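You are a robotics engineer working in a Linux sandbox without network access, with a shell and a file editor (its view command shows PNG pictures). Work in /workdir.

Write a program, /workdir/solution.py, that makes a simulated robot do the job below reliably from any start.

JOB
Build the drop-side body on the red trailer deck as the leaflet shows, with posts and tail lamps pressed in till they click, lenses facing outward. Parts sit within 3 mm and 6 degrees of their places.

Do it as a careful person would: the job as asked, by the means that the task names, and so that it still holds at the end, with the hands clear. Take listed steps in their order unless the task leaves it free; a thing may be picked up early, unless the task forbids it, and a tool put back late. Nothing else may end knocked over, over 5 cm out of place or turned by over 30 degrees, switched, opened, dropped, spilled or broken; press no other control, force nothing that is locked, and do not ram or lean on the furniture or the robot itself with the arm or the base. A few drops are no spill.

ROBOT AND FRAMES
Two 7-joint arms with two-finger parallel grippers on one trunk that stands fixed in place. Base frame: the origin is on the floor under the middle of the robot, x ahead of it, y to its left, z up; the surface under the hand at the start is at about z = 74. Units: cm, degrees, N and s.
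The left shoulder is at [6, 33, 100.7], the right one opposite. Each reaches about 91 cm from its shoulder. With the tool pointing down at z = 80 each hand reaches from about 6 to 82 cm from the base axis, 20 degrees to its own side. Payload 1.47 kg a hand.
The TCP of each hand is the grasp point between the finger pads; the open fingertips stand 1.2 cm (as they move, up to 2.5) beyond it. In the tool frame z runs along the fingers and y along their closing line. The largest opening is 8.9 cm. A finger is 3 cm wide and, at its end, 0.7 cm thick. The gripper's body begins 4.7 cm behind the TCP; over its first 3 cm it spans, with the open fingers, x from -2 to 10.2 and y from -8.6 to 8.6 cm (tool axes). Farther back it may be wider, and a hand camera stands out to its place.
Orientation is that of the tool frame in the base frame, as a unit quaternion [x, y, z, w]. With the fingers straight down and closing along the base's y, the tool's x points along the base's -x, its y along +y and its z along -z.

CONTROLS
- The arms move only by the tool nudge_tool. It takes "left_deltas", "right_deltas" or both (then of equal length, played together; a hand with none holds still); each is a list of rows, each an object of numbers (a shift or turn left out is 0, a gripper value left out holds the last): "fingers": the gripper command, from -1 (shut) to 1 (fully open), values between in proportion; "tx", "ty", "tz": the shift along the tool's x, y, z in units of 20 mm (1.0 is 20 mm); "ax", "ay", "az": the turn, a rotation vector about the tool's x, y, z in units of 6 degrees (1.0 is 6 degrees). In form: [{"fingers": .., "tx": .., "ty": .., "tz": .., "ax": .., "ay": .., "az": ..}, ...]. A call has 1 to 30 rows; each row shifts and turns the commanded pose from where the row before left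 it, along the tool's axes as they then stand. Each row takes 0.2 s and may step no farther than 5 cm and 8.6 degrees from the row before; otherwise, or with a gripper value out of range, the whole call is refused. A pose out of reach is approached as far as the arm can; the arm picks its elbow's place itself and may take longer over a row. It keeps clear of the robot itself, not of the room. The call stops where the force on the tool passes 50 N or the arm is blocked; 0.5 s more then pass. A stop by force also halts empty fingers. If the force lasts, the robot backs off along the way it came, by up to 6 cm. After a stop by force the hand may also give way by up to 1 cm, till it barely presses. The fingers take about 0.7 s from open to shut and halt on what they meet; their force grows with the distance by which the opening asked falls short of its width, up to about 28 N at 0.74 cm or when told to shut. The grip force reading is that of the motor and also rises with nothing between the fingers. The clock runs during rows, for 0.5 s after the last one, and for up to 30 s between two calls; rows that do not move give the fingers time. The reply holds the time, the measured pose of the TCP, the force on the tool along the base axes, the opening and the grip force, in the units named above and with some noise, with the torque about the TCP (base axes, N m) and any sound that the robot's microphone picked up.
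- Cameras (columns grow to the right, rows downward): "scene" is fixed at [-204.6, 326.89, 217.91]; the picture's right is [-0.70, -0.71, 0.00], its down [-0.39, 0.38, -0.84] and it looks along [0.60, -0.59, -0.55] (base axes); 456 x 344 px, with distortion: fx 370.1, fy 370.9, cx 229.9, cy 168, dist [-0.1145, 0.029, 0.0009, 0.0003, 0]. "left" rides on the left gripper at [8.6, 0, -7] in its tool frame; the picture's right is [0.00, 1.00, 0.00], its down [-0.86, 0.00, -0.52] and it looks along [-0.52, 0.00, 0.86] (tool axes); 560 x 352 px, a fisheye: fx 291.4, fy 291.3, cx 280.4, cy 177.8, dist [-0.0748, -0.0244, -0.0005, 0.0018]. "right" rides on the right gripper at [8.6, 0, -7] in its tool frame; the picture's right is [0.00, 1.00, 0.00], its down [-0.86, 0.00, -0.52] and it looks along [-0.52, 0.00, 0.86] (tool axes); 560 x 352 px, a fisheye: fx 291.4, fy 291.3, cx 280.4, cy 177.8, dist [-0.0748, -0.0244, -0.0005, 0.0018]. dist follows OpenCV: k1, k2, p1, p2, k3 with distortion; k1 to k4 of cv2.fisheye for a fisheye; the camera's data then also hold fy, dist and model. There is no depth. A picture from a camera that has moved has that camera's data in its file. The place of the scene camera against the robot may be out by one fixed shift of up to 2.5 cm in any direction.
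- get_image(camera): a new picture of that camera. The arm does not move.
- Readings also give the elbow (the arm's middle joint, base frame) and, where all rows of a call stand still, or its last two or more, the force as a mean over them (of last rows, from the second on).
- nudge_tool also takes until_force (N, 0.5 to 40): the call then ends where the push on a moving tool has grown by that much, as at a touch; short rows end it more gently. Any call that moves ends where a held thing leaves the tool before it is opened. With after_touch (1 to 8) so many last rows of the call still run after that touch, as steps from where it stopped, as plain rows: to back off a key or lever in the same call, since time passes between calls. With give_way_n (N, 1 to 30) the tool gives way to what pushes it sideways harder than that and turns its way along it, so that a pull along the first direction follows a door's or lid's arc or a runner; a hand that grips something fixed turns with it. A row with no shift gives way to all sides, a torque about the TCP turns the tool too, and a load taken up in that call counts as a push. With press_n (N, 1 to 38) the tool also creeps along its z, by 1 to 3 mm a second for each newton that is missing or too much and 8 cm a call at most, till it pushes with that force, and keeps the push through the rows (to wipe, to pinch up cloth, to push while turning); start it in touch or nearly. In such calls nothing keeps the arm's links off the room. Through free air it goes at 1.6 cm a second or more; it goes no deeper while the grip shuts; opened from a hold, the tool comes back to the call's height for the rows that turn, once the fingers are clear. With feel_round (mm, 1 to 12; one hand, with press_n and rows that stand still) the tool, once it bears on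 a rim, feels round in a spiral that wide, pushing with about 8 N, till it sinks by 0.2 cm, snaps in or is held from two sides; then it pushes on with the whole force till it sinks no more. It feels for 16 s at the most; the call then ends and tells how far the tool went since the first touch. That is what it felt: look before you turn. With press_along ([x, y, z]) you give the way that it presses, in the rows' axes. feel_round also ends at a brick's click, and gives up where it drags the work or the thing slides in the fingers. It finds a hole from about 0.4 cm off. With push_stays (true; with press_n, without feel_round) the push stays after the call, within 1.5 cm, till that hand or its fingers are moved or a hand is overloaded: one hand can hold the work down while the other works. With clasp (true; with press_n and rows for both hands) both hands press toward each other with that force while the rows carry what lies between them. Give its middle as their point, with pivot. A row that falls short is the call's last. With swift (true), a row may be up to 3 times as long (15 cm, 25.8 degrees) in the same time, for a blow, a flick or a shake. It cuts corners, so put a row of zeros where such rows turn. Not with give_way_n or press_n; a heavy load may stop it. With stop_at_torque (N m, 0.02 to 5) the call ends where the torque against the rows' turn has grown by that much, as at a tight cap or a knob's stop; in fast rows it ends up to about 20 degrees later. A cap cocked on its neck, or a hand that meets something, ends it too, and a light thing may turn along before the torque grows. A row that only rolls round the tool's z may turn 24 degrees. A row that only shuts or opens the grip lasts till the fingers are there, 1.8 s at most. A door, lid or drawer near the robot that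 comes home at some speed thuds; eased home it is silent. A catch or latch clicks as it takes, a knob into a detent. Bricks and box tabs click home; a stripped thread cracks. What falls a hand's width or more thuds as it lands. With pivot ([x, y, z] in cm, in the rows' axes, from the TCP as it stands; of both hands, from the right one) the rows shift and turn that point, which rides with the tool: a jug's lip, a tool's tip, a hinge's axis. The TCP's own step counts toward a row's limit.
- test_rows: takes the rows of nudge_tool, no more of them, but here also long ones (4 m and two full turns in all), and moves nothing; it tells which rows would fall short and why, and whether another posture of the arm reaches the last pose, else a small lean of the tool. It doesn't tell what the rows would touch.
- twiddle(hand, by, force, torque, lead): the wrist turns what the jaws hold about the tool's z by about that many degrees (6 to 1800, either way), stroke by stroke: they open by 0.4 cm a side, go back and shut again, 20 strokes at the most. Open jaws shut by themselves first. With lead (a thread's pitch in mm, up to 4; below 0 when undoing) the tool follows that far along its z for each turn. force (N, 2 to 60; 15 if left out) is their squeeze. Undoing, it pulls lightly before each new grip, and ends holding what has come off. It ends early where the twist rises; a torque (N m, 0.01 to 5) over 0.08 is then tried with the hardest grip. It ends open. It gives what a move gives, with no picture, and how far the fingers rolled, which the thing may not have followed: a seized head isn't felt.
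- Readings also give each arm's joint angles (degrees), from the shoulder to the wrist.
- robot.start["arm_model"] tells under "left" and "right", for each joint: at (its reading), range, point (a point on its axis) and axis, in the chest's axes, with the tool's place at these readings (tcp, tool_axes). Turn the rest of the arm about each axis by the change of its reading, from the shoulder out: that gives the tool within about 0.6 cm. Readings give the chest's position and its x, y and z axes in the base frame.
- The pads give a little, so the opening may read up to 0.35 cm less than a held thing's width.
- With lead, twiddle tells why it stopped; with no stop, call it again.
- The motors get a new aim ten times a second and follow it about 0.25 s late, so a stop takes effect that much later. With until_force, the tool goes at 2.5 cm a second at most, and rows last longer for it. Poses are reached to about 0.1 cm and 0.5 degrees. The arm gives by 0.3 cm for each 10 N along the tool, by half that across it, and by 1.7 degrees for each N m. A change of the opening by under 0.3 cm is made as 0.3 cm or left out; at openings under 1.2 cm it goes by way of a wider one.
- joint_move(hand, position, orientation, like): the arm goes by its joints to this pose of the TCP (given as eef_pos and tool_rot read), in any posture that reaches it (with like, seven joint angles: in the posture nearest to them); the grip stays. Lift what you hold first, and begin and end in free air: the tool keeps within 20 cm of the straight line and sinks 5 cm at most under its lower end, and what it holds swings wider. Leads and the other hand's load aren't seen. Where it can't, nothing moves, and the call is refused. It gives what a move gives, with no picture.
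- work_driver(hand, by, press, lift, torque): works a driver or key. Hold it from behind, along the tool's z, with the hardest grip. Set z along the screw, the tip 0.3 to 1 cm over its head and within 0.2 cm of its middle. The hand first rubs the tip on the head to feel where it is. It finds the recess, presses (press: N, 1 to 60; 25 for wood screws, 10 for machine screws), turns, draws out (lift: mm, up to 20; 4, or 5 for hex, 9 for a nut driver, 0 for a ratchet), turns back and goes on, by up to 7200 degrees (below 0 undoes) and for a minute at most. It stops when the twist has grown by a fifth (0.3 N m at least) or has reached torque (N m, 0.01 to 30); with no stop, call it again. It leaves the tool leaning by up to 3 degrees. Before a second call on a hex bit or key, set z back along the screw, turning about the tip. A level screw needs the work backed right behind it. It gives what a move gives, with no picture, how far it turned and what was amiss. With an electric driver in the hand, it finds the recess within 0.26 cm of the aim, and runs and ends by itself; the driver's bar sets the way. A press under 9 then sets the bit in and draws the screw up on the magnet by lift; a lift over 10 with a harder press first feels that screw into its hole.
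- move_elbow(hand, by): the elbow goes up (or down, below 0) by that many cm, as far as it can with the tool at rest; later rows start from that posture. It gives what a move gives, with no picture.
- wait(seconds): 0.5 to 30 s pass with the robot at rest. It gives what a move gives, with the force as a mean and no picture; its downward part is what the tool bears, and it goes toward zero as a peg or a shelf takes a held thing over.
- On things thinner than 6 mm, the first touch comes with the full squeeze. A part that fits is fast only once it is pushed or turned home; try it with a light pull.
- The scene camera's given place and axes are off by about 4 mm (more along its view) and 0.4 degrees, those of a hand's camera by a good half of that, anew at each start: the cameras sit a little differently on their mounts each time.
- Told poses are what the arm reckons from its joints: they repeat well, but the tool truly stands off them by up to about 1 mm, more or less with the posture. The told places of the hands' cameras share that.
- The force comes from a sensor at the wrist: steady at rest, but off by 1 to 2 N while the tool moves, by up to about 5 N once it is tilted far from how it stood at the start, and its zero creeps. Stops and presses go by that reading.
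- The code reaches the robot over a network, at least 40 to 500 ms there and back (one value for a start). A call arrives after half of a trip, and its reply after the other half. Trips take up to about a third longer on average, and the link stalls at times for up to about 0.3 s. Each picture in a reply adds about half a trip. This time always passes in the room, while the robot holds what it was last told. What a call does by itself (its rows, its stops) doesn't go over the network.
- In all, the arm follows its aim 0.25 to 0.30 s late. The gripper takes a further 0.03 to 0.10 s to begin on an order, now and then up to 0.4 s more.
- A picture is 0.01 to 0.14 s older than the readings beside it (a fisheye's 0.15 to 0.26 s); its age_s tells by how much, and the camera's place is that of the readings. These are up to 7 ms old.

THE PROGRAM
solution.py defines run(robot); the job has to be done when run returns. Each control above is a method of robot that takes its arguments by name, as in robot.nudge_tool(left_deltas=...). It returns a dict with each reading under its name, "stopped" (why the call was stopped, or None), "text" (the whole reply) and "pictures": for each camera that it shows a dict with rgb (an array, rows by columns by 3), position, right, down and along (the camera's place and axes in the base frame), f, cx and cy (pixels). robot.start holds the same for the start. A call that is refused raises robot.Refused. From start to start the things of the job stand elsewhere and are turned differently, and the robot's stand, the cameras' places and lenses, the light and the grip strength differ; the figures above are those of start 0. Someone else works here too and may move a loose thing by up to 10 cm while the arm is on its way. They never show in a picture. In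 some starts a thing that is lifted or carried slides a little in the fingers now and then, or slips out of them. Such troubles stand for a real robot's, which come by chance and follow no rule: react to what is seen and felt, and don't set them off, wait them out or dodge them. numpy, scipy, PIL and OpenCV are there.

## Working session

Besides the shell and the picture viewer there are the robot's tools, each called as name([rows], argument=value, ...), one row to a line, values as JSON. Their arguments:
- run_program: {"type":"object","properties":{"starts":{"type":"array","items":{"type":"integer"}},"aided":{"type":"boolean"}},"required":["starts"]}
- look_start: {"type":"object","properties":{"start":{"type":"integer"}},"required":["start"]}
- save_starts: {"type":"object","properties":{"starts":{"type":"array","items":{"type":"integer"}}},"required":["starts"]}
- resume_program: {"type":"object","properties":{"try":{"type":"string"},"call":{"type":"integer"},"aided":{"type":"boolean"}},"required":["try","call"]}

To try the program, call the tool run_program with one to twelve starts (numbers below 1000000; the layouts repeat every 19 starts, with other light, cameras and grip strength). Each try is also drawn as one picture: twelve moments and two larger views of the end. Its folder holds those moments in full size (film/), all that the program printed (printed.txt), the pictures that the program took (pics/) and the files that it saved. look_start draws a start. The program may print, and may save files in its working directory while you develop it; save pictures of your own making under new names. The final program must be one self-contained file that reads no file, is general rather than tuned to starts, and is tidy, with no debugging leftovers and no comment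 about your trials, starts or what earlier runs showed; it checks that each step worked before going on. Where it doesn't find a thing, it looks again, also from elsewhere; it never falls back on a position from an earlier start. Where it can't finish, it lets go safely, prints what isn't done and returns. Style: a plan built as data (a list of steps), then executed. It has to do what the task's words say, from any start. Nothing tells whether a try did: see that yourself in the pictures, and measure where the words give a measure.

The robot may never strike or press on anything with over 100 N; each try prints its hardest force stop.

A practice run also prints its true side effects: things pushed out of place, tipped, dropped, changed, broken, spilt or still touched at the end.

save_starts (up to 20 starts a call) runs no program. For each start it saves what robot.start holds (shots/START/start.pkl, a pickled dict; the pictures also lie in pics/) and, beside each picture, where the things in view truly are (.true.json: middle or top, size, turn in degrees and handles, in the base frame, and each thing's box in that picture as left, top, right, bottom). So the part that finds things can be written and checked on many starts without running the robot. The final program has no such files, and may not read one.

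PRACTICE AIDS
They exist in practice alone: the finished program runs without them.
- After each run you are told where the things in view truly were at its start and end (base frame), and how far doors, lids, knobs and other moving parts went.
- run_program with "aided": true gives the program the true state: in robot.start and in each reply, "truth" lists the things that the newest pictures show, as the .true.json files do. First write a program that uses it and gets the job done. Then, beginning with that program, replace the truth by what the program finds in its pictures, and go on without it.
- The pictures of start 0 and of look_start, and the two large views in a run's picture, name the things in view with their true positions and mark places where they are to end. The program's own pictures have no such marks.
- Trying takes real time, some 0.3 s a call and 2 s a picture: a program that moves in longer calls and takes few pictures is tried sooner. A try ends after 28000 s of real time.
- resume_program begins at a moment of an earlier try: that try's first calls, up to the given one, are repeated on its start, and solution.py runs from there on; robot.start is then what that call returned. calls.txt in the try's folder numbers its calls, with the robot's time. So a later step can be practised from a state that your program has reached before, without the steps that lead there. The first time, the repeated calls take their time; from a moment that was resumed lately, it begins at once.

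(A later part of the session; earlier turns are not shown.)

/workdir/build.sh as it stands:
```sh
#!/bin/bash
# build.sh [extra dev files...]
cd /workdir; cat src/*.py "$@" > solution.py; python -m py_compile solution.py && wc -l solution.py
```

View /workdir/v/a.png

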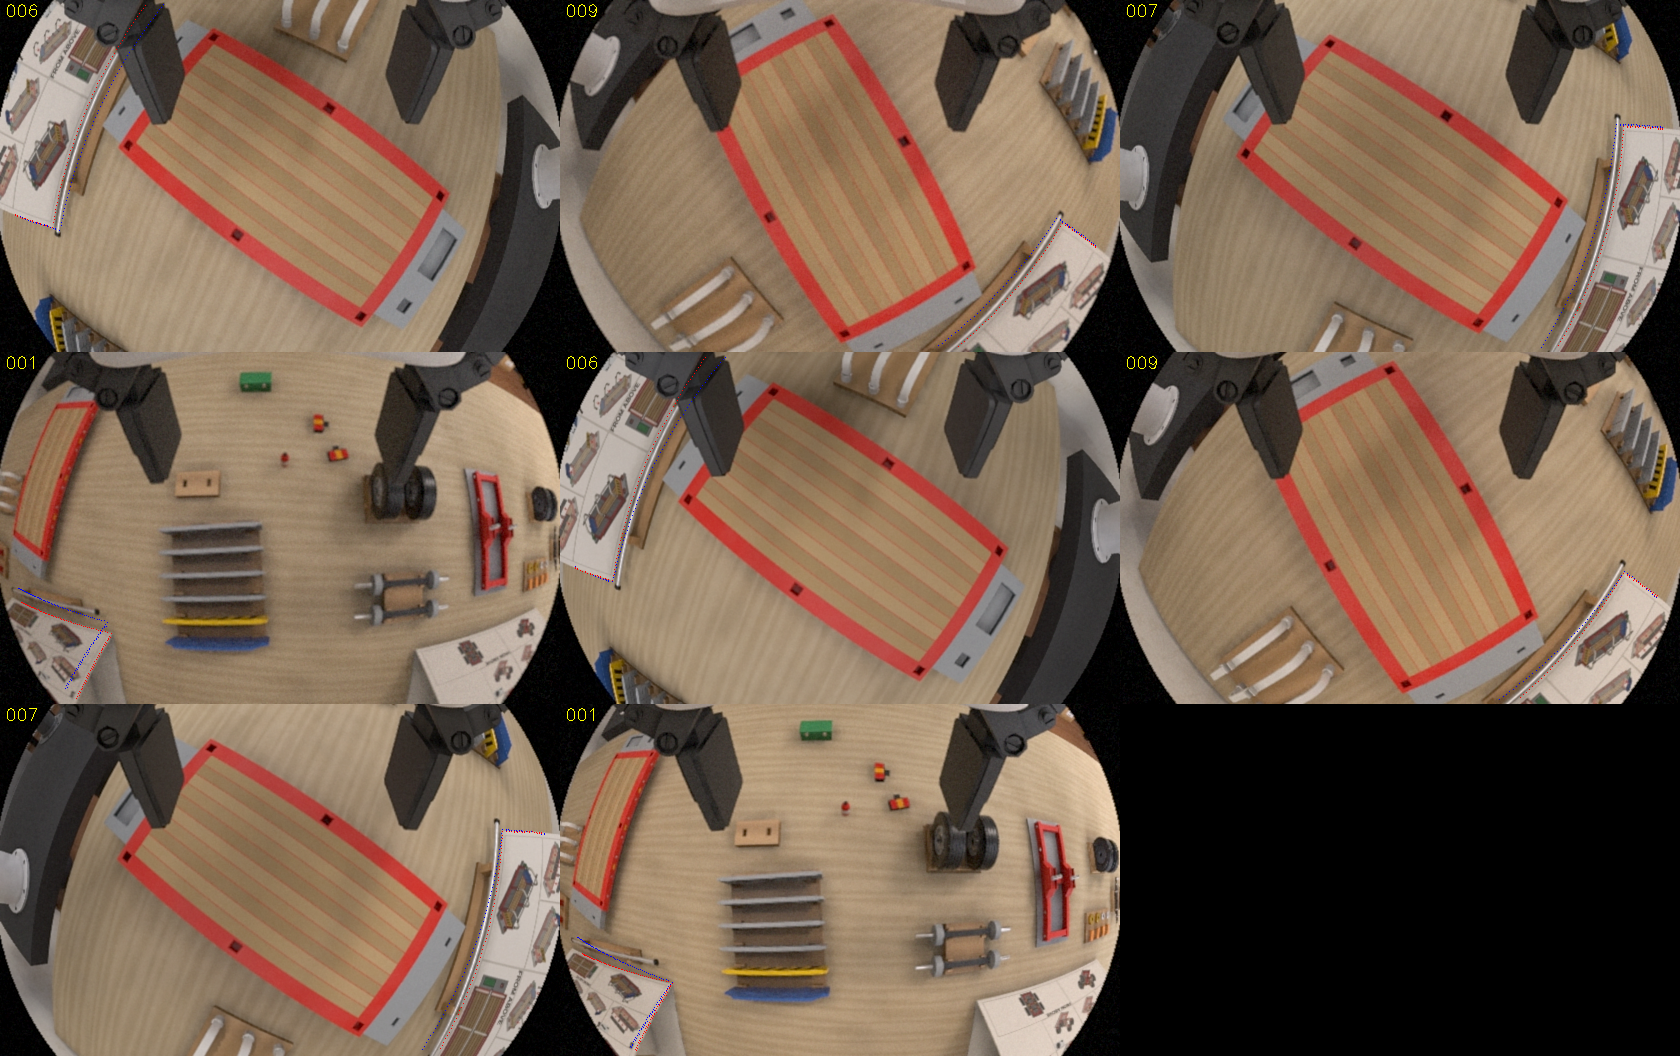

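```bash
cd /workdir && echo /workdir/runs/044_start116/s_0586.pkl > dev/resume.txt && ./build.sh dev/trace.py && sed -n 584,590p runs/044_start116/calls.txt | cut -c1-200; cat dev/rr.sh; df -h /workdir | tail -1
```

```text
2834 solution.py
584 1236.8 s nudge_tool
585 1238.6 s nudge_tool
586 1240.7 s nudge_tool
587 1242.1 s nudge_tool
588 1244.7 s joint_move
589 1244.8 s get_image
590 1247.8 s joint_move
export OMP_NUM_THREADS=1; (timeout 550 python r1.py 0 1 2 3 4 5 6 7 8 9 > /tmp/a.txt 2>&1 &  timeout 550 python r1.py 10 11 12 13 14 15 16 17 18 > /tmp/b.txt 2>&1; wait); cat /tmp/a.txt /tmp/b.txt | sed -E 's/t([LR])([0-9]+)-s\1\2\b/\1\2/g; s/([LR])0\b/\1/g; s/-oL4.-tR4.-/~/g; s/-oR4.-tL4.-/~/g; s/\| (post|roof)( R[0-9]*)+ \|/|/g; s/\| (post|roof|fire|tool|side)( [LR][0-9]*)+ \|/|/g;s/\| (post|roof|fire|tool|side)( [LR][0-9]*)+ \|/|/g'
/dev/vda        252G   20G   62G  24% /
```

resume_program(try="044_start116", call=586)

```text
start 116: the program ran to its end; ended at 1509 s after 133 calls; force stops 0; side effects: none; picture: runs/045_start116/film.png
truly, at the start (base frame, cm): trailer deck middle [48.4, -2.0, 76.3], turned 153.0 degrees; side panel middle [64.3, 37.7, 77.1], turned -95.0 degrees; side panel middle [67.5, 37.5, 77.1], turned -95.0 degrees; side panel middle [70.8, 37.2, 77.1], turned -95.0 degrees; side panel middle [74.1, 36.9, 77.1], turned -95.0 degrees; striped tailgate middle [77.4, 36.7, 77.1], turned -95.0 degrees; headboard middle [80.7, 36.4, 78.2], turned -95.0 degrees; roof bow middle [39.6, -34.2, 79.0], turned -94.0 degrees; roof bow middle [43.6, -34.4, 79.0], turned -94.0 degrees; roof bow middle [47.6, -34.7, 79.0], turned -94.0 degrees; ridge pole middle [77.3, -2.0, 77.4], turned -93.0 degrees; model toolbox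 middle [46.5, 33.9, 75.5], turned 178.0 degrees; model fire extinguisher middle [62.7, 20.1, 76.1], turned 91.0 degrees; body post middle [73.5, -33.5, 78.5], turned -117.0 degrees; body post middle [77.8, -35.7, 78.5], turned -117.0 degrees; body post middle [71.3, -37.8, 78.5], turned -117.0 degrees
truly, at the end (base frame, cm): trailer deck middle [48.4, -2.0, 76.3], turned 153.0 degrees; side panel middle [58.8, 1.7, 80.9], turned 153.0 degrees; side panel middle [51.4, -12.6, 80.9], turned -27.0 degrees; side panel middle [44.6, 9.1, 80.9], turned -27.0 degrees; side panel middle [37.2, -5.2, 80.9], turned -27.0 degrees; striped tailgate middle [33.7, 5.6, 80.9], turned -117.0 degrees; headboard middle [62.1, -9.0, 82.0], turned -117.0 degrees; roof bow middle [62.2, -9.1, 87.8], turned -117.0 degrees; roof bow middle [48.0, -1.7, 87.8], turned -118.0 degrees; roof bow middle [33.8, 5.7, 87.8], turned 63.0 degrees; ridge pole middle [48.1, -1.7, 91.2], turned 152.0 degrees; model toolbox middle [66.8, -8.7, 79.3], turned 153.0 degrees; model fire extinguisher middle [63.7, -15.0, 79.9], turned -7.0 degrees; body post middle [44.3, -8.8, 81.1], turned 153.0 degrees; body post middle [30.1, -1.5, 81.1], turned -118.0 degrees; body post middle [58.5, -16.2, 81.1], turned 62.0 degrees
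Trying again: the ridge pole does not sit right
```

```bash
cd /workdir; grep -n "TROUBLE\|^SEAT\|^TAKE\|^OFFER\|FOUND\|misfit\|SIDE\|fit ridge\|fit load\|inserted" runs/045_start116/log.txt | cut -c1-140
```

```text
19:  FOUND [44.57 -46.99 75.21] up [-0.06 1.00 -0.01] NoneType truth None
65:TAKE roof bow right lean 3 at [48.44 -45.99 75.24] real 1143
75:OFFER roof bow right lean 46 at [50.26 -4.37 92.05] real 1156
80:  fit load [0.00 0.00 0.00 -0.00 0.00 0.00] 0.00 0
86:  SIDE [-0.42 -0.10 0.12] 1.7 
87:TAKE roof bow left lean 44 at [50.26 -4.37 92.05] real 1174
98:SEAT roof bow left lean 0 at [33.87 5.69 83.74] real 1186
104:  fit load [-0.00 0.00 0.04 0.00 0.18 0.04] 0.00 0
106:  TROUBLE there is no clear way for the right hand
112:  SIDE [-0.32 -0.04 -0.07] 3.5 
115:  inserted True [0.01 -0.01 0.04]
121:  misfit 0.04 0.9
176:TAKE ridge pole left lean 20 at [77.27 -2.27 77.40] real 1231
182:  fit ridge pole [-0.06 -0.07 -0.03 0.00 0.13 0.13] 0.76 148
183:  misfit 0.07 0.2
190:  fit ridge pole [-0.00 0.05 -0.00 -0.00 0.01 -0.16] 0.71 124
194:SEAT ridge pole left lean 0 at [48.12 -1.68 91.08] real 1250
200:  fit load [0.01 -0.00 0.06 -0.00 -0.22 0.05] 0.00 0
204:  fit ridge pole [-0.12 -0.00 -0.04 0.01 -0.12 -0.04] 1.13 133
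206:  SIDE [0.09 0.08 0.13] 0.2 
209:  inserted True [0.07 -0.04 0.08]
216:  fit ridge pole [-0.21 0.01 -0.02 -0.00 -0.07 0.18] 0.85 132
217:  misfit 0.21 0.2
218:  TROUBLE the ridge pole does not sit right
220:TAKE ridge pole right lean 0 at [48.27 -1.85 91.04] real 1279
226:  fit ridge pole [-0.00 -0.01 -0.00 0.00 0.10 -0.09] 1.21 108
230:SEAT ridge pole right lean 0 at [48.09 -1.74 91.06] real 1292
234:  fit load [0.01 0.00 0.05 -0.00 -0.34 -0.03] 0.00 0
238:  fit ridge pole [0.12 -0.01 -0.24 0.02 -0.68 -0.01] 0.81 135
240:  SIDE [0.13 0.02 0.20] 0.7 
243:  inserted True [0.01 -0.00 0.19]
250:  fit ridge pole [-0.09 0.08 -0.04 -0.00 -0.05 0.12] 0.83 132
251:  misfit 0.10 0.1
279:  fit ridge pole [-0.07 0.01 -0.03 0.00 0.51 -0.38] 0.96 144
```

run_program(starts=[122,123])

```text
start 122: the program ran to its end; ended at 1258 s after 549 calls; force stops 0; side effects: none; picture: runs/046_start122/film.png
truly, at the start (base frame, cm): trailer deck middle [47.0, -7.8, 76.3], turned 7.0 degrees; side panel middle [60.7, 28.8, 77.1], turned -85.0 degrees; side panel middle [64.0, 29.1, 77.1], turned -85.0 degrees; side panel middle [67.2, 29.4, 77.1], turned -85.0 degrees; side panel middle [70.5, 29.7, 77.1], turned -85.0 degrees; striped tailgate middle [73.8, 30.0, 77.1], turned -85.0 degrees; headboard middle [77.1, 30.3, 78.2], turned -85.0 degrees; roof bow middle [41.4, -36.9, 79.0], turned -114.0 degrees; roof bow middle [45.1, -38.5, 79.0], turned -114.0 degrees; roof bow middle [48.8, -40.1, 79.0], turned -114.0 degrees; ridge pole middle [73.7, -9.2, 77.4], turned -94.0 degrees; model toolbox middle [35.0, 30.2, 75.5], turned -95.0 degrees; model fire extinguisher middle [73.6, 12.0, 76.1], turned 119.0 degrees; body post middle [66.7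, -32.9, 78.5], turned -80.0 degrees; body post middle [71.4, -32.1, 78.5], turned -80.0 degrees; body post middle [67.5, -37.7, 78.5], turned -80.0 degrees
truly, at the end (base frame, cm): trailer deck middle [47.0, -7.8, 76.3], turned 7.0 degrees; side panel middle [56.3, -14.7, 80.9], turned -174.0 degrees; side panel middle [40.5, -16.5, 80.9], turned 7.0 degrees; side panel middle [38.5, -0.7, 80.9], turned 7.0 degrees; side panel middle [54.5, 1.2, 80.9], turned 7.0 degrees; striped tailgate middle [63.3, -5.8, 80.9], turned -83.0 degrees; headboard middle [31.5, -9.5, 82.0], turned 97.0 degrees; roof bow middle [31.6, -9.6, 87.8], turned -83.0 degrees; roof bow middle [47.5, -7.7, 87.8], turned 97.0 degrees; roof bow middle [63.4, -5.9, 87.8], turned -83.0 degrees; ridge pole middle [47.6, -7.7, 91.2], turned 7.0 degrees; model toolbox middle [27.8, -12.5, 79.3], turned -174.0 degrees; model fire extinguisher middle [27.0, -5.5, 79.9], turned -177.0 degrees; body post middle [30.6, -1.6, 81.1], turned -173.0 degrees; body post middle [64.3, -13.8, 81.1], turned -83.0 degrees; body post middle [48.4, -15.6, 81.1], turned -83.0 degrees
Trying again: the side panel slipped out of the fingers
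Trying again: the side panel had to be pulled into the open
Trying again: the ridge pole does not sit right

start 123: the program ran to its end; ended at 627 s after 262 calls; force stops 0; side effects: none; picture: runs/046_start123/film.png
truly, at the start (base frame, cm): trailer deck middle [42.4, -16.0, 76.3], turned -132.0 degrees; side panel middle [63.6, 19.1, 77.1], turned -92.0 degrees; side panel middle [66.9, 19.0, 77.1], turned -92.0 degrees; side panel middle [70.2, 18.9, 77.1], turned -92.0 degrees; side panel middle [73.5, 18.8, 77.1], turned -92.0 degrees; striped tailgate middle [76.8, 18.7, 77.1], turned -92.0 degrees; headboard middle [80.1, 18.6, 78.2], turned -92.0 degrees; roof bow middle [48.1, -50.0, 79.0], turned -121.0 degrees; roof bow middle [51.6, -52.1, 79.0], turned -121.0 degrees; roof bow middle [55.0, -54.2, 79.0], turned -121.0 degrees; ridge pole middle [73.8, -24.4, 77.4], turned -99.0 degrees; model toolbox middle [78.2, 0.7, 75.5], turned -59.0 degrees; model fire extinguisher middle [60.7, 32.8, 76.1], turned -48.0 degrees; body post middle [72.1, -48.8, 78.5], turned -122.0 degrees; body post middle [76.1, -51.3, 78.5], turned -122.0 degrees; body post middle [69.5, -52.9, 78.5], turned -122.0 degrees
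truly, at the end (base frame, cm): trailer deck middle [42.4, -16.0, 76.3], turned -132.0 degrees; side panel middle [41.4, -5.0, 80.9], turned -132.0 degrees; side panel middle [30.8, -17.0, 80.9], turned 49.0 degrees; side panel middle [70.2, 18.9, 77.1], turned -92.0 degrees; side panel middle [73.5, 18.8, 77.1], turned -92.0 degrees; striped tailgate middle [76.8, 18.7, 77.1], turned -92.0 degrees; headboard middle [80.1, 18.6, 78.2], turned -92.0 degrees; roof bow middle [48.1, -50.0, 79.0], turned -121.0 degrees; roof bow middle [51.6, -52.1, 79.0], turned -121.0 degrees; roof bow middle [55.0, -54.2, 79.0], turned -121.0 degrees; ridge pole middle [73.8, -24.4, 77.4], turned -99.0 degrees; model toolbox middle [53.4, 0.2, 79.3], turned 48.0 degrees; model fire extinguisher middle [58.8, -4.3, 79.9], turned 120.0 degrees; body post middle [48.0, -21.6, 81.1], turned 49.0 degrees; body post middle [25.4, -23.0, 81.1], turned 48.0 degrees; body post middle [58.6, -9.7, 81.1], turned -42.0 degrees
Trying again: there is no clear way for the left hand
Trying again: there is no clear way for the left hand
Trying again: there is no clear way for the left hand
Trying again: there is no clear way for the left hand
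Trying again: there is no clear way for the left hand
Trying again: there is no clear way for the left hand
Trying again: there is no clear way for the left hand
Trying again: there is no clear way for the left hand
Trying again: there is no clear way for the left hand
Trying again: there is no clear way for the left hand
Trying again: there is no clear way for the left hand
Trying again: there is no clear way for the left hand
Stopped: there is no clear way for the left hand.
Not done: 2 x side panel.
Not done: 1 x tailgate.
Not done: 1 x headboard.
Not done: 3 x roof bow.
Not done: 1 x ridge pole.
```

```bash
cd /workdir; tail -62 runs/046_start123/log.txt | cut -c1-150; grep -n "TROUBLE\|^SEAT\|^TAKE\|^OFFER\|^SWEEP\|FOUND\|misfit\|SIDE\|fit ridge\|inserted" runs/046_start122/log.txt | tail -75 | cut -c1-140; cat src/40_arms.py
```

```text
   #246 t579 l slide u7 [66.91 19.10 80.00] e [-0.01 0.01 0.05] 0.2 F [-1.  0.  0.] w2.16  
   #247 t581 l fing0.0 [66.90 19.11 79.99] e [-0.02 0.02 0.04] 0.2 F [-1.  0.  1.] w0.58  
   #248 t583 l slide u9 [66.85 19.08 82.94] e [-0.07 -0.01 -0.01] 0.3 F [-1.  1.  0.] w0.58  
SEAT side panel left lean 0 at [30.88 -16.91 78.59] real 552
   #249 t585 l slide [66.88 19.08 93.06] e [-0.04 -0.01 0.03] 0.1 F [-0.  0.  0.] w0.58  
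   #250 t589 l swing [30.89 -16.92 93.06] e [0.02 0.01 0.03] 0.2 F [-1.  0.  0.] w0.58  
   #251 t591 l slide u7 [30.84 -16.92 90.87] e [-0.03 0.01 0.05] 0.2 F [-1.  0.  0.] w0.58  
   #252 look l 045
  fit deck [-0.07 -0.05 -0.01 0.02 0.01 -0.08] 0.90 498
  fit load [0.00 0.00 0.01 0.00 -0.17 0.02] 0.00 0
   #253 t593 l slide [30.80 -17.00 90.32] e [-0.00 -0.02 0.00] 0.4 F [-0.  0.  0.] w0.58  
   #254 t598 l slide u5 [30.80 -17.02 83.79] e [-0.00 -0.04 0.57] 0.4 F [-1.  1.  1.] w0.58 stopped in row 24 (left): UF 
  inserted True [-0.00 -0.04 -0.03]
   #255 t600 l fing2.2 [30.80 -17.02 83.78] e [-0.00 -0.04 -0.01] 0.3 F [-1.  0.  1.] w2.20  
   #256 t602 l slide [28.78 -17.02 91.80] e [-0.03 -0.04 0.01] 0.4 F [-0.  1.  0.] w2.20  
   #257 t603 l fing8.9 [28.80 -17.01 91.75] e [-0.01 -0.03 -0.04] 0.3 F [-0.  0.  0.] w8.89  
   #258 t606 l slide [34.65 -2.04 91.74] e [0.03 0.03 -0.05] 0.4 F [-1.  1.  0.] w8.89  
   #259 t612 l swing [38.51 13.13 92.98] e [-0.02 0.00 -0.04] 0.1 F [-1.  0.  1.] w8.89  
   #260 t624 l slide u7 [23.78 -10.75 92.99] e [-0.05 -0.05 -0.03] 0.1 F [-1.  0.  0.] w8.89  
   #261 look l 046
  fit deck [-0.06 0.04 -0.00 0.02 -0.01 -0.03] 0.87 612
  fit side panel [-0.00 0.11 -0.01 1.46 0.09 -0.04] 0.92 80
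  misfit 0.11 1.5
== resume at 261
TAKE side panel left lean 0 at [70.22 18.99 74.76] real 580
   #262 t627 l fing2.2 [23.79 -10.72 92.98] e [-0.04 -0.02 -0.04] 0.1 F [-1.  0.  1.] w2.23  
  TROUBLE there is no clear way for the left hand
== resume at 262
TAKE side panel left lean 0 at [70.22 18.99 74.76] real 582
  TROUBLE there is no clear way for the left hand
== resume at 262
TAKE side panel left lean 0 at [70.22 18.99 74.76] real 583
  TROUBLE there is no clear way for the left hand
== resume at 262
TAKE side panel left lean 0 at [70.22 18.99 74.76] real 584
  TROUBLE there is no clear way for the left hand
== resume at 262
TAKE side panel left lean 0 at [70.22 18.99 74.76] real 585
  TROUBLE there is no clear way for the left hand
== resume at 262
TAKE side panel left lean 15 at [70.22 18.99 74.76] real 586
  TROUBLE there is no clear way for the left hand
== resume at 262
TAKE side panel left lean 15 at [70.22 18.99 74.76] real 587
  TROUBLE there is no clear way for the left hand
== resume at 262
TAKE side panel left lean 0 at [70.22 18.99 74.76] real 588
  TROUBLE there is no clear way for the left hand
== resume at 262
TAKE side panel left lean 0 at [70.22 18.99 74.76] real 589
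  TROUBLE there is no clear way for the left hand
== resume at 262
TAKE side panel left lean 0 at [70.22 18.99 74.76] real 590
  TROUBLE there is no clear way for the left hand
== resume at 262
TAKE side panel left lean 15 at [70.22 18.99 74.76] real 591
  TROUBLE there is no clear way for the left hand
== resume at 262
TAKE side panel left lean 15 at [70.22 18.99 74.76] real 592
  TROUBLE there is no clear way for the left hand
  TROUBLE there is no clear way for the left hand
END real 593 cpu 58 mem 303
288:TAKE post right lean 0 at [71.43 -32.53 76.04] real 444
297:SEAT post right lean 0 at [64.31 -13.88 78.58] real 453
307:  inserted True [-0.07 -0.24 0.35]
312:TAKE post right lean 0 at [72.22 -37.04 76.07] real 479
321:SEAT post right lean 0 at [62.49 2.03 78.54] real 489
331:  inserted True [-0.04 -0.25 0.23]
336:TAKE post right lean 15 at [73.02 -41.63 76.08] real 515
345:SEAT post right lean 15 at [32.51 -17.51 78.62] real 524
354:  inserted True [0.05 -0.04 0.16]
359:TAKE side panel left lean 0 at [60.63 28.74 74.80] real 543
370:SEAT side panel left lean 0 at [40.44 -16.66 78.63] real 556
372:  TROUBLE the side panel slipped out of the fingers
392:  FOUND [56.95 6.76 74.30] up [0.00 1.00 0.00] NoneType truth None
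407:TAKE side panel left lean 0 at [63.82 28.98 74.78] real 614
420:SEAT side panel left lean 0 at [40.45 -16.69 78.60] real 630
429:  inserted True [0.02 -0.10 -0.03]
437:  misfit 0.08 1.4
439:TAKE side panel left lean 0 at [67.24 29.52 74.73] real 655
449:SEAT side panel left lean 0 at [38.40 -0.73 78.58] real 667
458:  inserted True [0.05 -0.02 0.18]
466:  misfit 0.07 0.4
468:TAKE side panel left lean 0 at [70.40 29.64 74.70] real 693
478:SEAT side panel left lean 0 at [54.47 1.28 78.53] real 704
487:  inserted True [0.05 0.02 -0.01]
495:  misfit 0.05 0.8
497:SWEEP side panel left lean 0 at [53.11 12.58 74.30] real 732
504:  TROUBLE the side panel had to be pulled into the open
524:  FOUND [53.63 10.17 74.30] up [-0.00 1.00 -0.00] NoneType truth None
546:TAKE side panel left lean 0 at [53.33 12.45 74.30] real 791
555:OFFER side panel left lean 45 at [57.24 1.82 88.57] real 801
560:TAKE side panel right lean 45 at [57.24 1.82 88.57] real 805
571:SEAT side panel right lean 0 at [56.25 -14.65 78.59] real 818
583:  SIDE [-0.08 0.07 0.01] 0.8 
586:  inserted True [-0.03 0.04 0.09]
594:  misfit 0.04 0.2
615:TAKE tailgate left lean 15 at [73.72 29.91 74.69] real 846
626:SEAT tailgate left lean 15 at [63.35 -5.94 78.56] real 856
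635:  inserted True [0.05 0.02 -0.08]
643:  misfit 0.10 1.5
645:TAKE headboard left lean 0 at [77.11 30.39 74.68] real 872
655:SEAT headboard left lean 0 at [31.56 -9.61 78.62] real 881
664:  inserted True [0.01 -0.05 0.37]
672:  misfit 0.10 1.0
674:TAKE roof bow right lean 0 at [41.41 -36.95 75.00] real 898
684:SEAT roof bow right lean 0 at [31.38 -9.45 83.77] real 907
693:  inserted True [0.01 -0.04 0.07]
699:  misfit 0.09 0.7
701:TAKE roof bow right lean 0 at [45.08 -38.63 74.97] real 920
710:SEAT roof bow right lean 0 at [47.49 -7.77 83.69] real 930
719:  inserted True [0.03 0.01 0.02]
725:  misfit 0.11 0.6
727:TAKE roof bow right lean 0 at [48.87 -40.17 74.96] real 949
736:SEAT roof bow right lean 0 at [63.41 -5.92 83.68] real 957
745:  inserted True [0.04 0.01 0.04]
751:  misfit 0.14 0.8
790:TAKE ridge pole right lean 0 at [73.62 -9.29 77.40] real 986
796:  fit ridge pole [-0.03 -0.02 -0.01 0.00 0.03 -0.11] 0.66 127
797:  misfit 0.03 0.1
804:  fit ridge pole [0.00 0.09 -0.00 -0.00 -0.03 0.23] 0.75 123
808:SEAT ridge pole right lean 0 at [47.56 -7.78 91.07] real 1000
818:  fit ridge pole [-0.06 0.01 -0.29 -0.02 -0.01 -0.01] 0.80 132
820:  SIDE [-0.21 0.09 0.26] 0.3 
823:  inserted True [0.13 -0.03 -0.00]
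830:  fit ridge pole [0.21 -0.17 -0.02 0.00 -0.10 0.11] 0.82 128
831:  misfit 0.21 0.1
832:  TROUBLE the ridge pole does not sit right
834:TAKE ridge pole left lean 0 at [47.79 -7.92 91.09] real 1026
840:  fit ridge pole [-0.00 0.04 -0.00 0.00 0.08 0.05] 1.10 110
844:SEAT ridge pole left lean 0 at [47.57 -7.77 91.11] real 1037
852:  fit ridge pole [0.04 0.01 -0.06 -0.02 -0.07 0.00] 1.15 128
854:  SIDE [-0.04 0.04 0.07] 0.1 
857:  inserted True [0.02 -0.00 0.04]
864:  fit ridge pole [0.04 -0.05 -0.02 0.00 -0.00 0.29] 0.78 132
865:  misfit 0.04 0.3
892:  fit ridge pole [-0.00 -0.10 0.01 0.00 -0.03 -0.07] 0.97 84


# ---------------------------------------------------------------- the arms

WRIST = 24.7  # how far the wrist's middle lies behind the TCP


class Trouble(Exception):
    """A move did not go as planned; planning anew may help."""


class Impasse(Exception):
    """The job cannot be finished."""


class Kinematics:
    """The joints of one arm.  Every method works on many postures at once."""

    def __init__(self, start, hand):
        model = start["arm_model"][hand]
        chest = pose(start["chest position"], np.array(start["chest axes"]).T)
        self.rest, self.limits = np.array(model["at"]), np.array(model["range"])
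        self.points, self.axes = carry(chest, model["point"]), unit(np.array(model["axis"]) @ chest[:3, :3].T)
        self.tool = chest @ pose(model["tcp"], Rotation.from_matrix(np.array(model["tool_axes"]).T).as_matrix())
        self.shoulder = self.points[0]

    def forward(self, joints):
        """The tool's poses, and the points and axes of the joints."""
        count = len(joints)
        R, t = np.tile(np.eye(3), (count, 1, 1)), np.zeros((count, 3))
        points, axes = np.empty((count, 7, 3)), np.empty((count, 7, 3))
        for i, angle in enumerate(np.radians(joints - self.rest).T):
            points[:, i], axes[:, i] = R @ self.points[i] + t, R @ self.axes[i]
            K = np.cross(np.eye(3), self.axes[i])
            R = R @ (np.eye(3) + np.sin(angle)[:, None, None] * K + (1 - np.cos(angle))[:, None, None] * (K @ K))
            t = points[:, i] - R @ self.points[i]
        tools = np.tile(np.eye(4), (count, 1, 1))
        tools[:, :3, :3], tools[:, :3, 3] = R @ self.tool[:3, :3], R @ self.tool[:3, 3] + t
        return tools, points, axes

    def slack(self, tools):
        """How much farther the arm could stretch at these poses."""
        way = tools[..., :3, 2]
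        wrist = tools[..., :3, 3] - WRIST * way - self.shoulder
        along = (wrist * way).sum(axis=-1)
        across = np.sqrt(np.maximum((wrist * wrist).sum(axis=-1) - along ** 2, 0))
        return 64.8 - np.hypot(along, across - 7.6)

    def solve(self, tools):
        """Elbow-up postures for these poses, and the strain of each: infinite where there is none."""
        tools = np.asarray(tools).reshape(-1, 4, 4)
        joints, strain = np.zeros((len(tools), 7)), np.full(len(tools), np.inf)
        slack = self.slack(tools)
        some = slack > 0.5
        goal, free = tools[some], [0, 1, 3, 4, 5, 6]
        wrist = goal[:, :3, 3] - WRIST * goal[:, :3, 2] - self.shoulder
        q = np.tile([0.0, 15, 0, 90, 0, 70, 0], (len(goal), 1))
        q[:, 0] = np.degrees(np.arctan2(wrist[:, 1], wrist[:, 0])) * self.axes[0, 2]
        now, _, axes = self.forward(q)
        between_x = np.swapaxes(now[:, :3, :3], 1, 2) @ goal[:, :3, :3]
        roll = np.arctan2(between_x[:, 1, 0] - between_x[:, 0, 1], between_x[:, 0, 0] + between_x[:, 1, 1])
        q[:, 6] = np.degrees(roll) * np.sign(self.axes[6] @ self.tool[:3, 2])
        busy = np.ones(len(goal), bool)
        for _ in range(30):
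            if not busy.any():
                break
            now, points, axes = self.forward(q[busy])
            twisted = Rotation.from_matrix(goal[busy, :3, :3] @ np.swapaxes(now[:, :3, :3], 1, 2)).as_rotvec()
            error = np.c_[goal[busy, :3, 3] - now[:, :3, 3], 30 * twisted]
            J = np.concatenate([np.cross(axes, now[:, None, :3, 3] - points), 30 * axes], axis=2)[:, free]
            step = np.degrees(np.linalg.solve(J @ np.swapaxes(J, 1, 2) + np.eye(6), J @ error[..., None])[..., 0])
            step *= np.minimum(1, 25 / (np.abs(step).max(axis=1, keepdims=True) + 1e-9))
            q[np.ix_(busy, free)] += step
            q[:, 3] = np.clip(q[:, 3], 24, 175)
            busy[busy] = np.linalg.norm(error, axis=1) > 0.05
        q[:, [0, 4, 6]] = (q[:, [0, 4, 6]] + 180) % 360 - 180
        margin = np.minimum(q - self.limits[:, 0], self.limits[:, 1] - q).min(axis=1)
        cost = (np.maximum(0, 3 - slack[some]) * 6 + np.maximum(0, 30 - margin) * 0.6
                + np.maximum(0, 35 - q[:, 5]) * 0.6 + np.maximum(0, 12 - q[:, 5]) * 3)
        joints[some], strain[some] = q, np.where(~busy & (margin > 8) & (q[:, 5] > 1), cost, np.inf)
        return joints, strain


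class Arm:
    """One arm: its latest readings, the pose that it was last told, its camera and what it holds."""

    def __init__(self, robot, hand):
        self.robot, self.hand = robot, hand
        self.kinematics = Kinematics(robot.start, hand)
        self.side = np.sign(self.kinematics.shoulder[1])
        self.berth = shift(27, 40 * self.side, 108) @ turn(z=180) @ DOWN  # where it waits while the other works
        self.partner = self.load = self.grip = self.stopped = None
        self.clicked = False
        self.read(robot.start)
        self.aim = self.took_at = self.T
        picture = robot.start["pictures"][hand]
        self.told_mount = self.mount = inverse(self.T) @ camera_pose(picture)
        self.balance = white_balance(picture["rgb"])

    def read(self, reply):
        rotation = Rotation.from_quat(reply[self.hand + "_tool_rot"]).as_matrix()
        self.T = pose(reply[self.hand + "_eef_pos"], rotation)
        self.joints = np.array(reply[self.hand + "_joint angles"], float)
        self.opening = float(reply[self.hand + "_width"])

    def _call(self, control, **arguments):
        """Runs a control, notes its readings and any click, and checks that both hands still have their loads."""
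        reply = control(**arguments)
        self.read(reply)
        self.partner.read(reply)
        self.stopped = reply.get("stopped")
        self.clicked |= any(sound in str(reply.get("heard")) for sound in ("snap", "click"))
        for arm in (self, self.partner):
            if arm.load is not None and arm.opening < arm.grip.width and not arm.grip.closes_at(arm.opening):
                part, arm.load, arm.grip, self.aim = arm.load, None, None, self.T
                part.lose()
                raise Trouble("the %s slipped out of the fingers" % part.kind.name)

    @property
    def body(self):
        """The room that the hand and its load need, in the tool's frame."""
        hand = hand_body(round(self.opening, 1))
        return hand if self.load is None else Body.join([hand, self.load.kind.shape.body.at(self.load.local)])

    @property
    def solids(self):
        return Solids.of(finger_pieces(self.opening) + housing_pieces()).at(self.T)

    @property
    def downward(self):
        """The way down in the tool's axes."""
        return [float(x) for x in -self.T[2, :3]]

    def look(self):
        picture = self.robot.get_image(camera=self.hand)["pictures"][self.hand]
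        self.T = camera_pose(picture) @ inverse(self.told_mount)
        return View(self.hand, picture, self.T, self.mount, self.balance, self.opening)

    def _play(self, rows, **options):
        self._call(self.robot.nudge_tool, **{self.hand + "_deltas": rows}, **options)

    def slide(self, *targets, pace=4.0, still=0, **options):
        """Moves the tool in straight lines through the targets, at so many cm a row; False if it was stopped."""
        rows, passed = [], [self.aim]
        for target in targets:
            count = max(1, int(np.ceil(max(distance(self.aim, target) / pace, angle_between(self.aim, target) / 8))))
            way = [between(self.aim, target, i / count) for i in range(count + 1)]
            rows += [dict(zip(("tx", "ty", "tz", "ax", "ay", "az"),
                              map(float, six_of(inverse(a) @ b) / (2, 2, 2, 6, 6, 6)))) for a, b in zip(way, way[1:])]
            self.aim = target
            passed += way[1:]
        rows += [{"tz": 0.0} for _ in range(still)]
        for first in range(0, len(rows), 30):
            self._play(rows[first:first + 30], **options)
            if self.stopped and "row's line" in self.stopped and targets:
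                line = [between(a, b, share) for a, b in zip(passed, passed[1:]) for share in np.linspace(0, 1, 21)]
                self.aim = min(line, key=lambda T: distance(T, self.T))
            elif self.stopped or "press_n" in options:
                self.aim = self.T
            if self.stopped:
                return False
        if distance(self.aim, self.T) > 0.25 or angle_between(self.aim, self.T) > 1.0:
            self.aim = self.T
        return True

    def set_fingers(self, opening):
        self._play([{"fingers": float(np.clip(2 * opening / WIDE_OPEN - 1, -1, 1))}])
        if self.stopped:
            self.aim = self.T

    def swing(self, target, posture, splits=2):
        """Goes to a pose by the joints, in shorter legs if that is refused; False if it did not get there."""
        try:
            self._call(self.robot.joint_move, hand=self.hand, position=target[:3, 3].tolist(),
                       orientation=Rotation.from_matrix(target[:3, :3]).as_quat().tolist(), like=posture.tolist())
        except self.robot.Refused:
            halfway = (self.joints + posture) / 2
            legs = ((self.kinematics.forward(halfway[None])[0][0], halfway), (target, posture))
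            return splits > 0 and all(self.swing(*leg, splits - 1) for leg in legs)
        arrived = not self.stopped and distance(self.T, target) < 1.0
        self.aim = target if arrived else self.T
        return arrived
```

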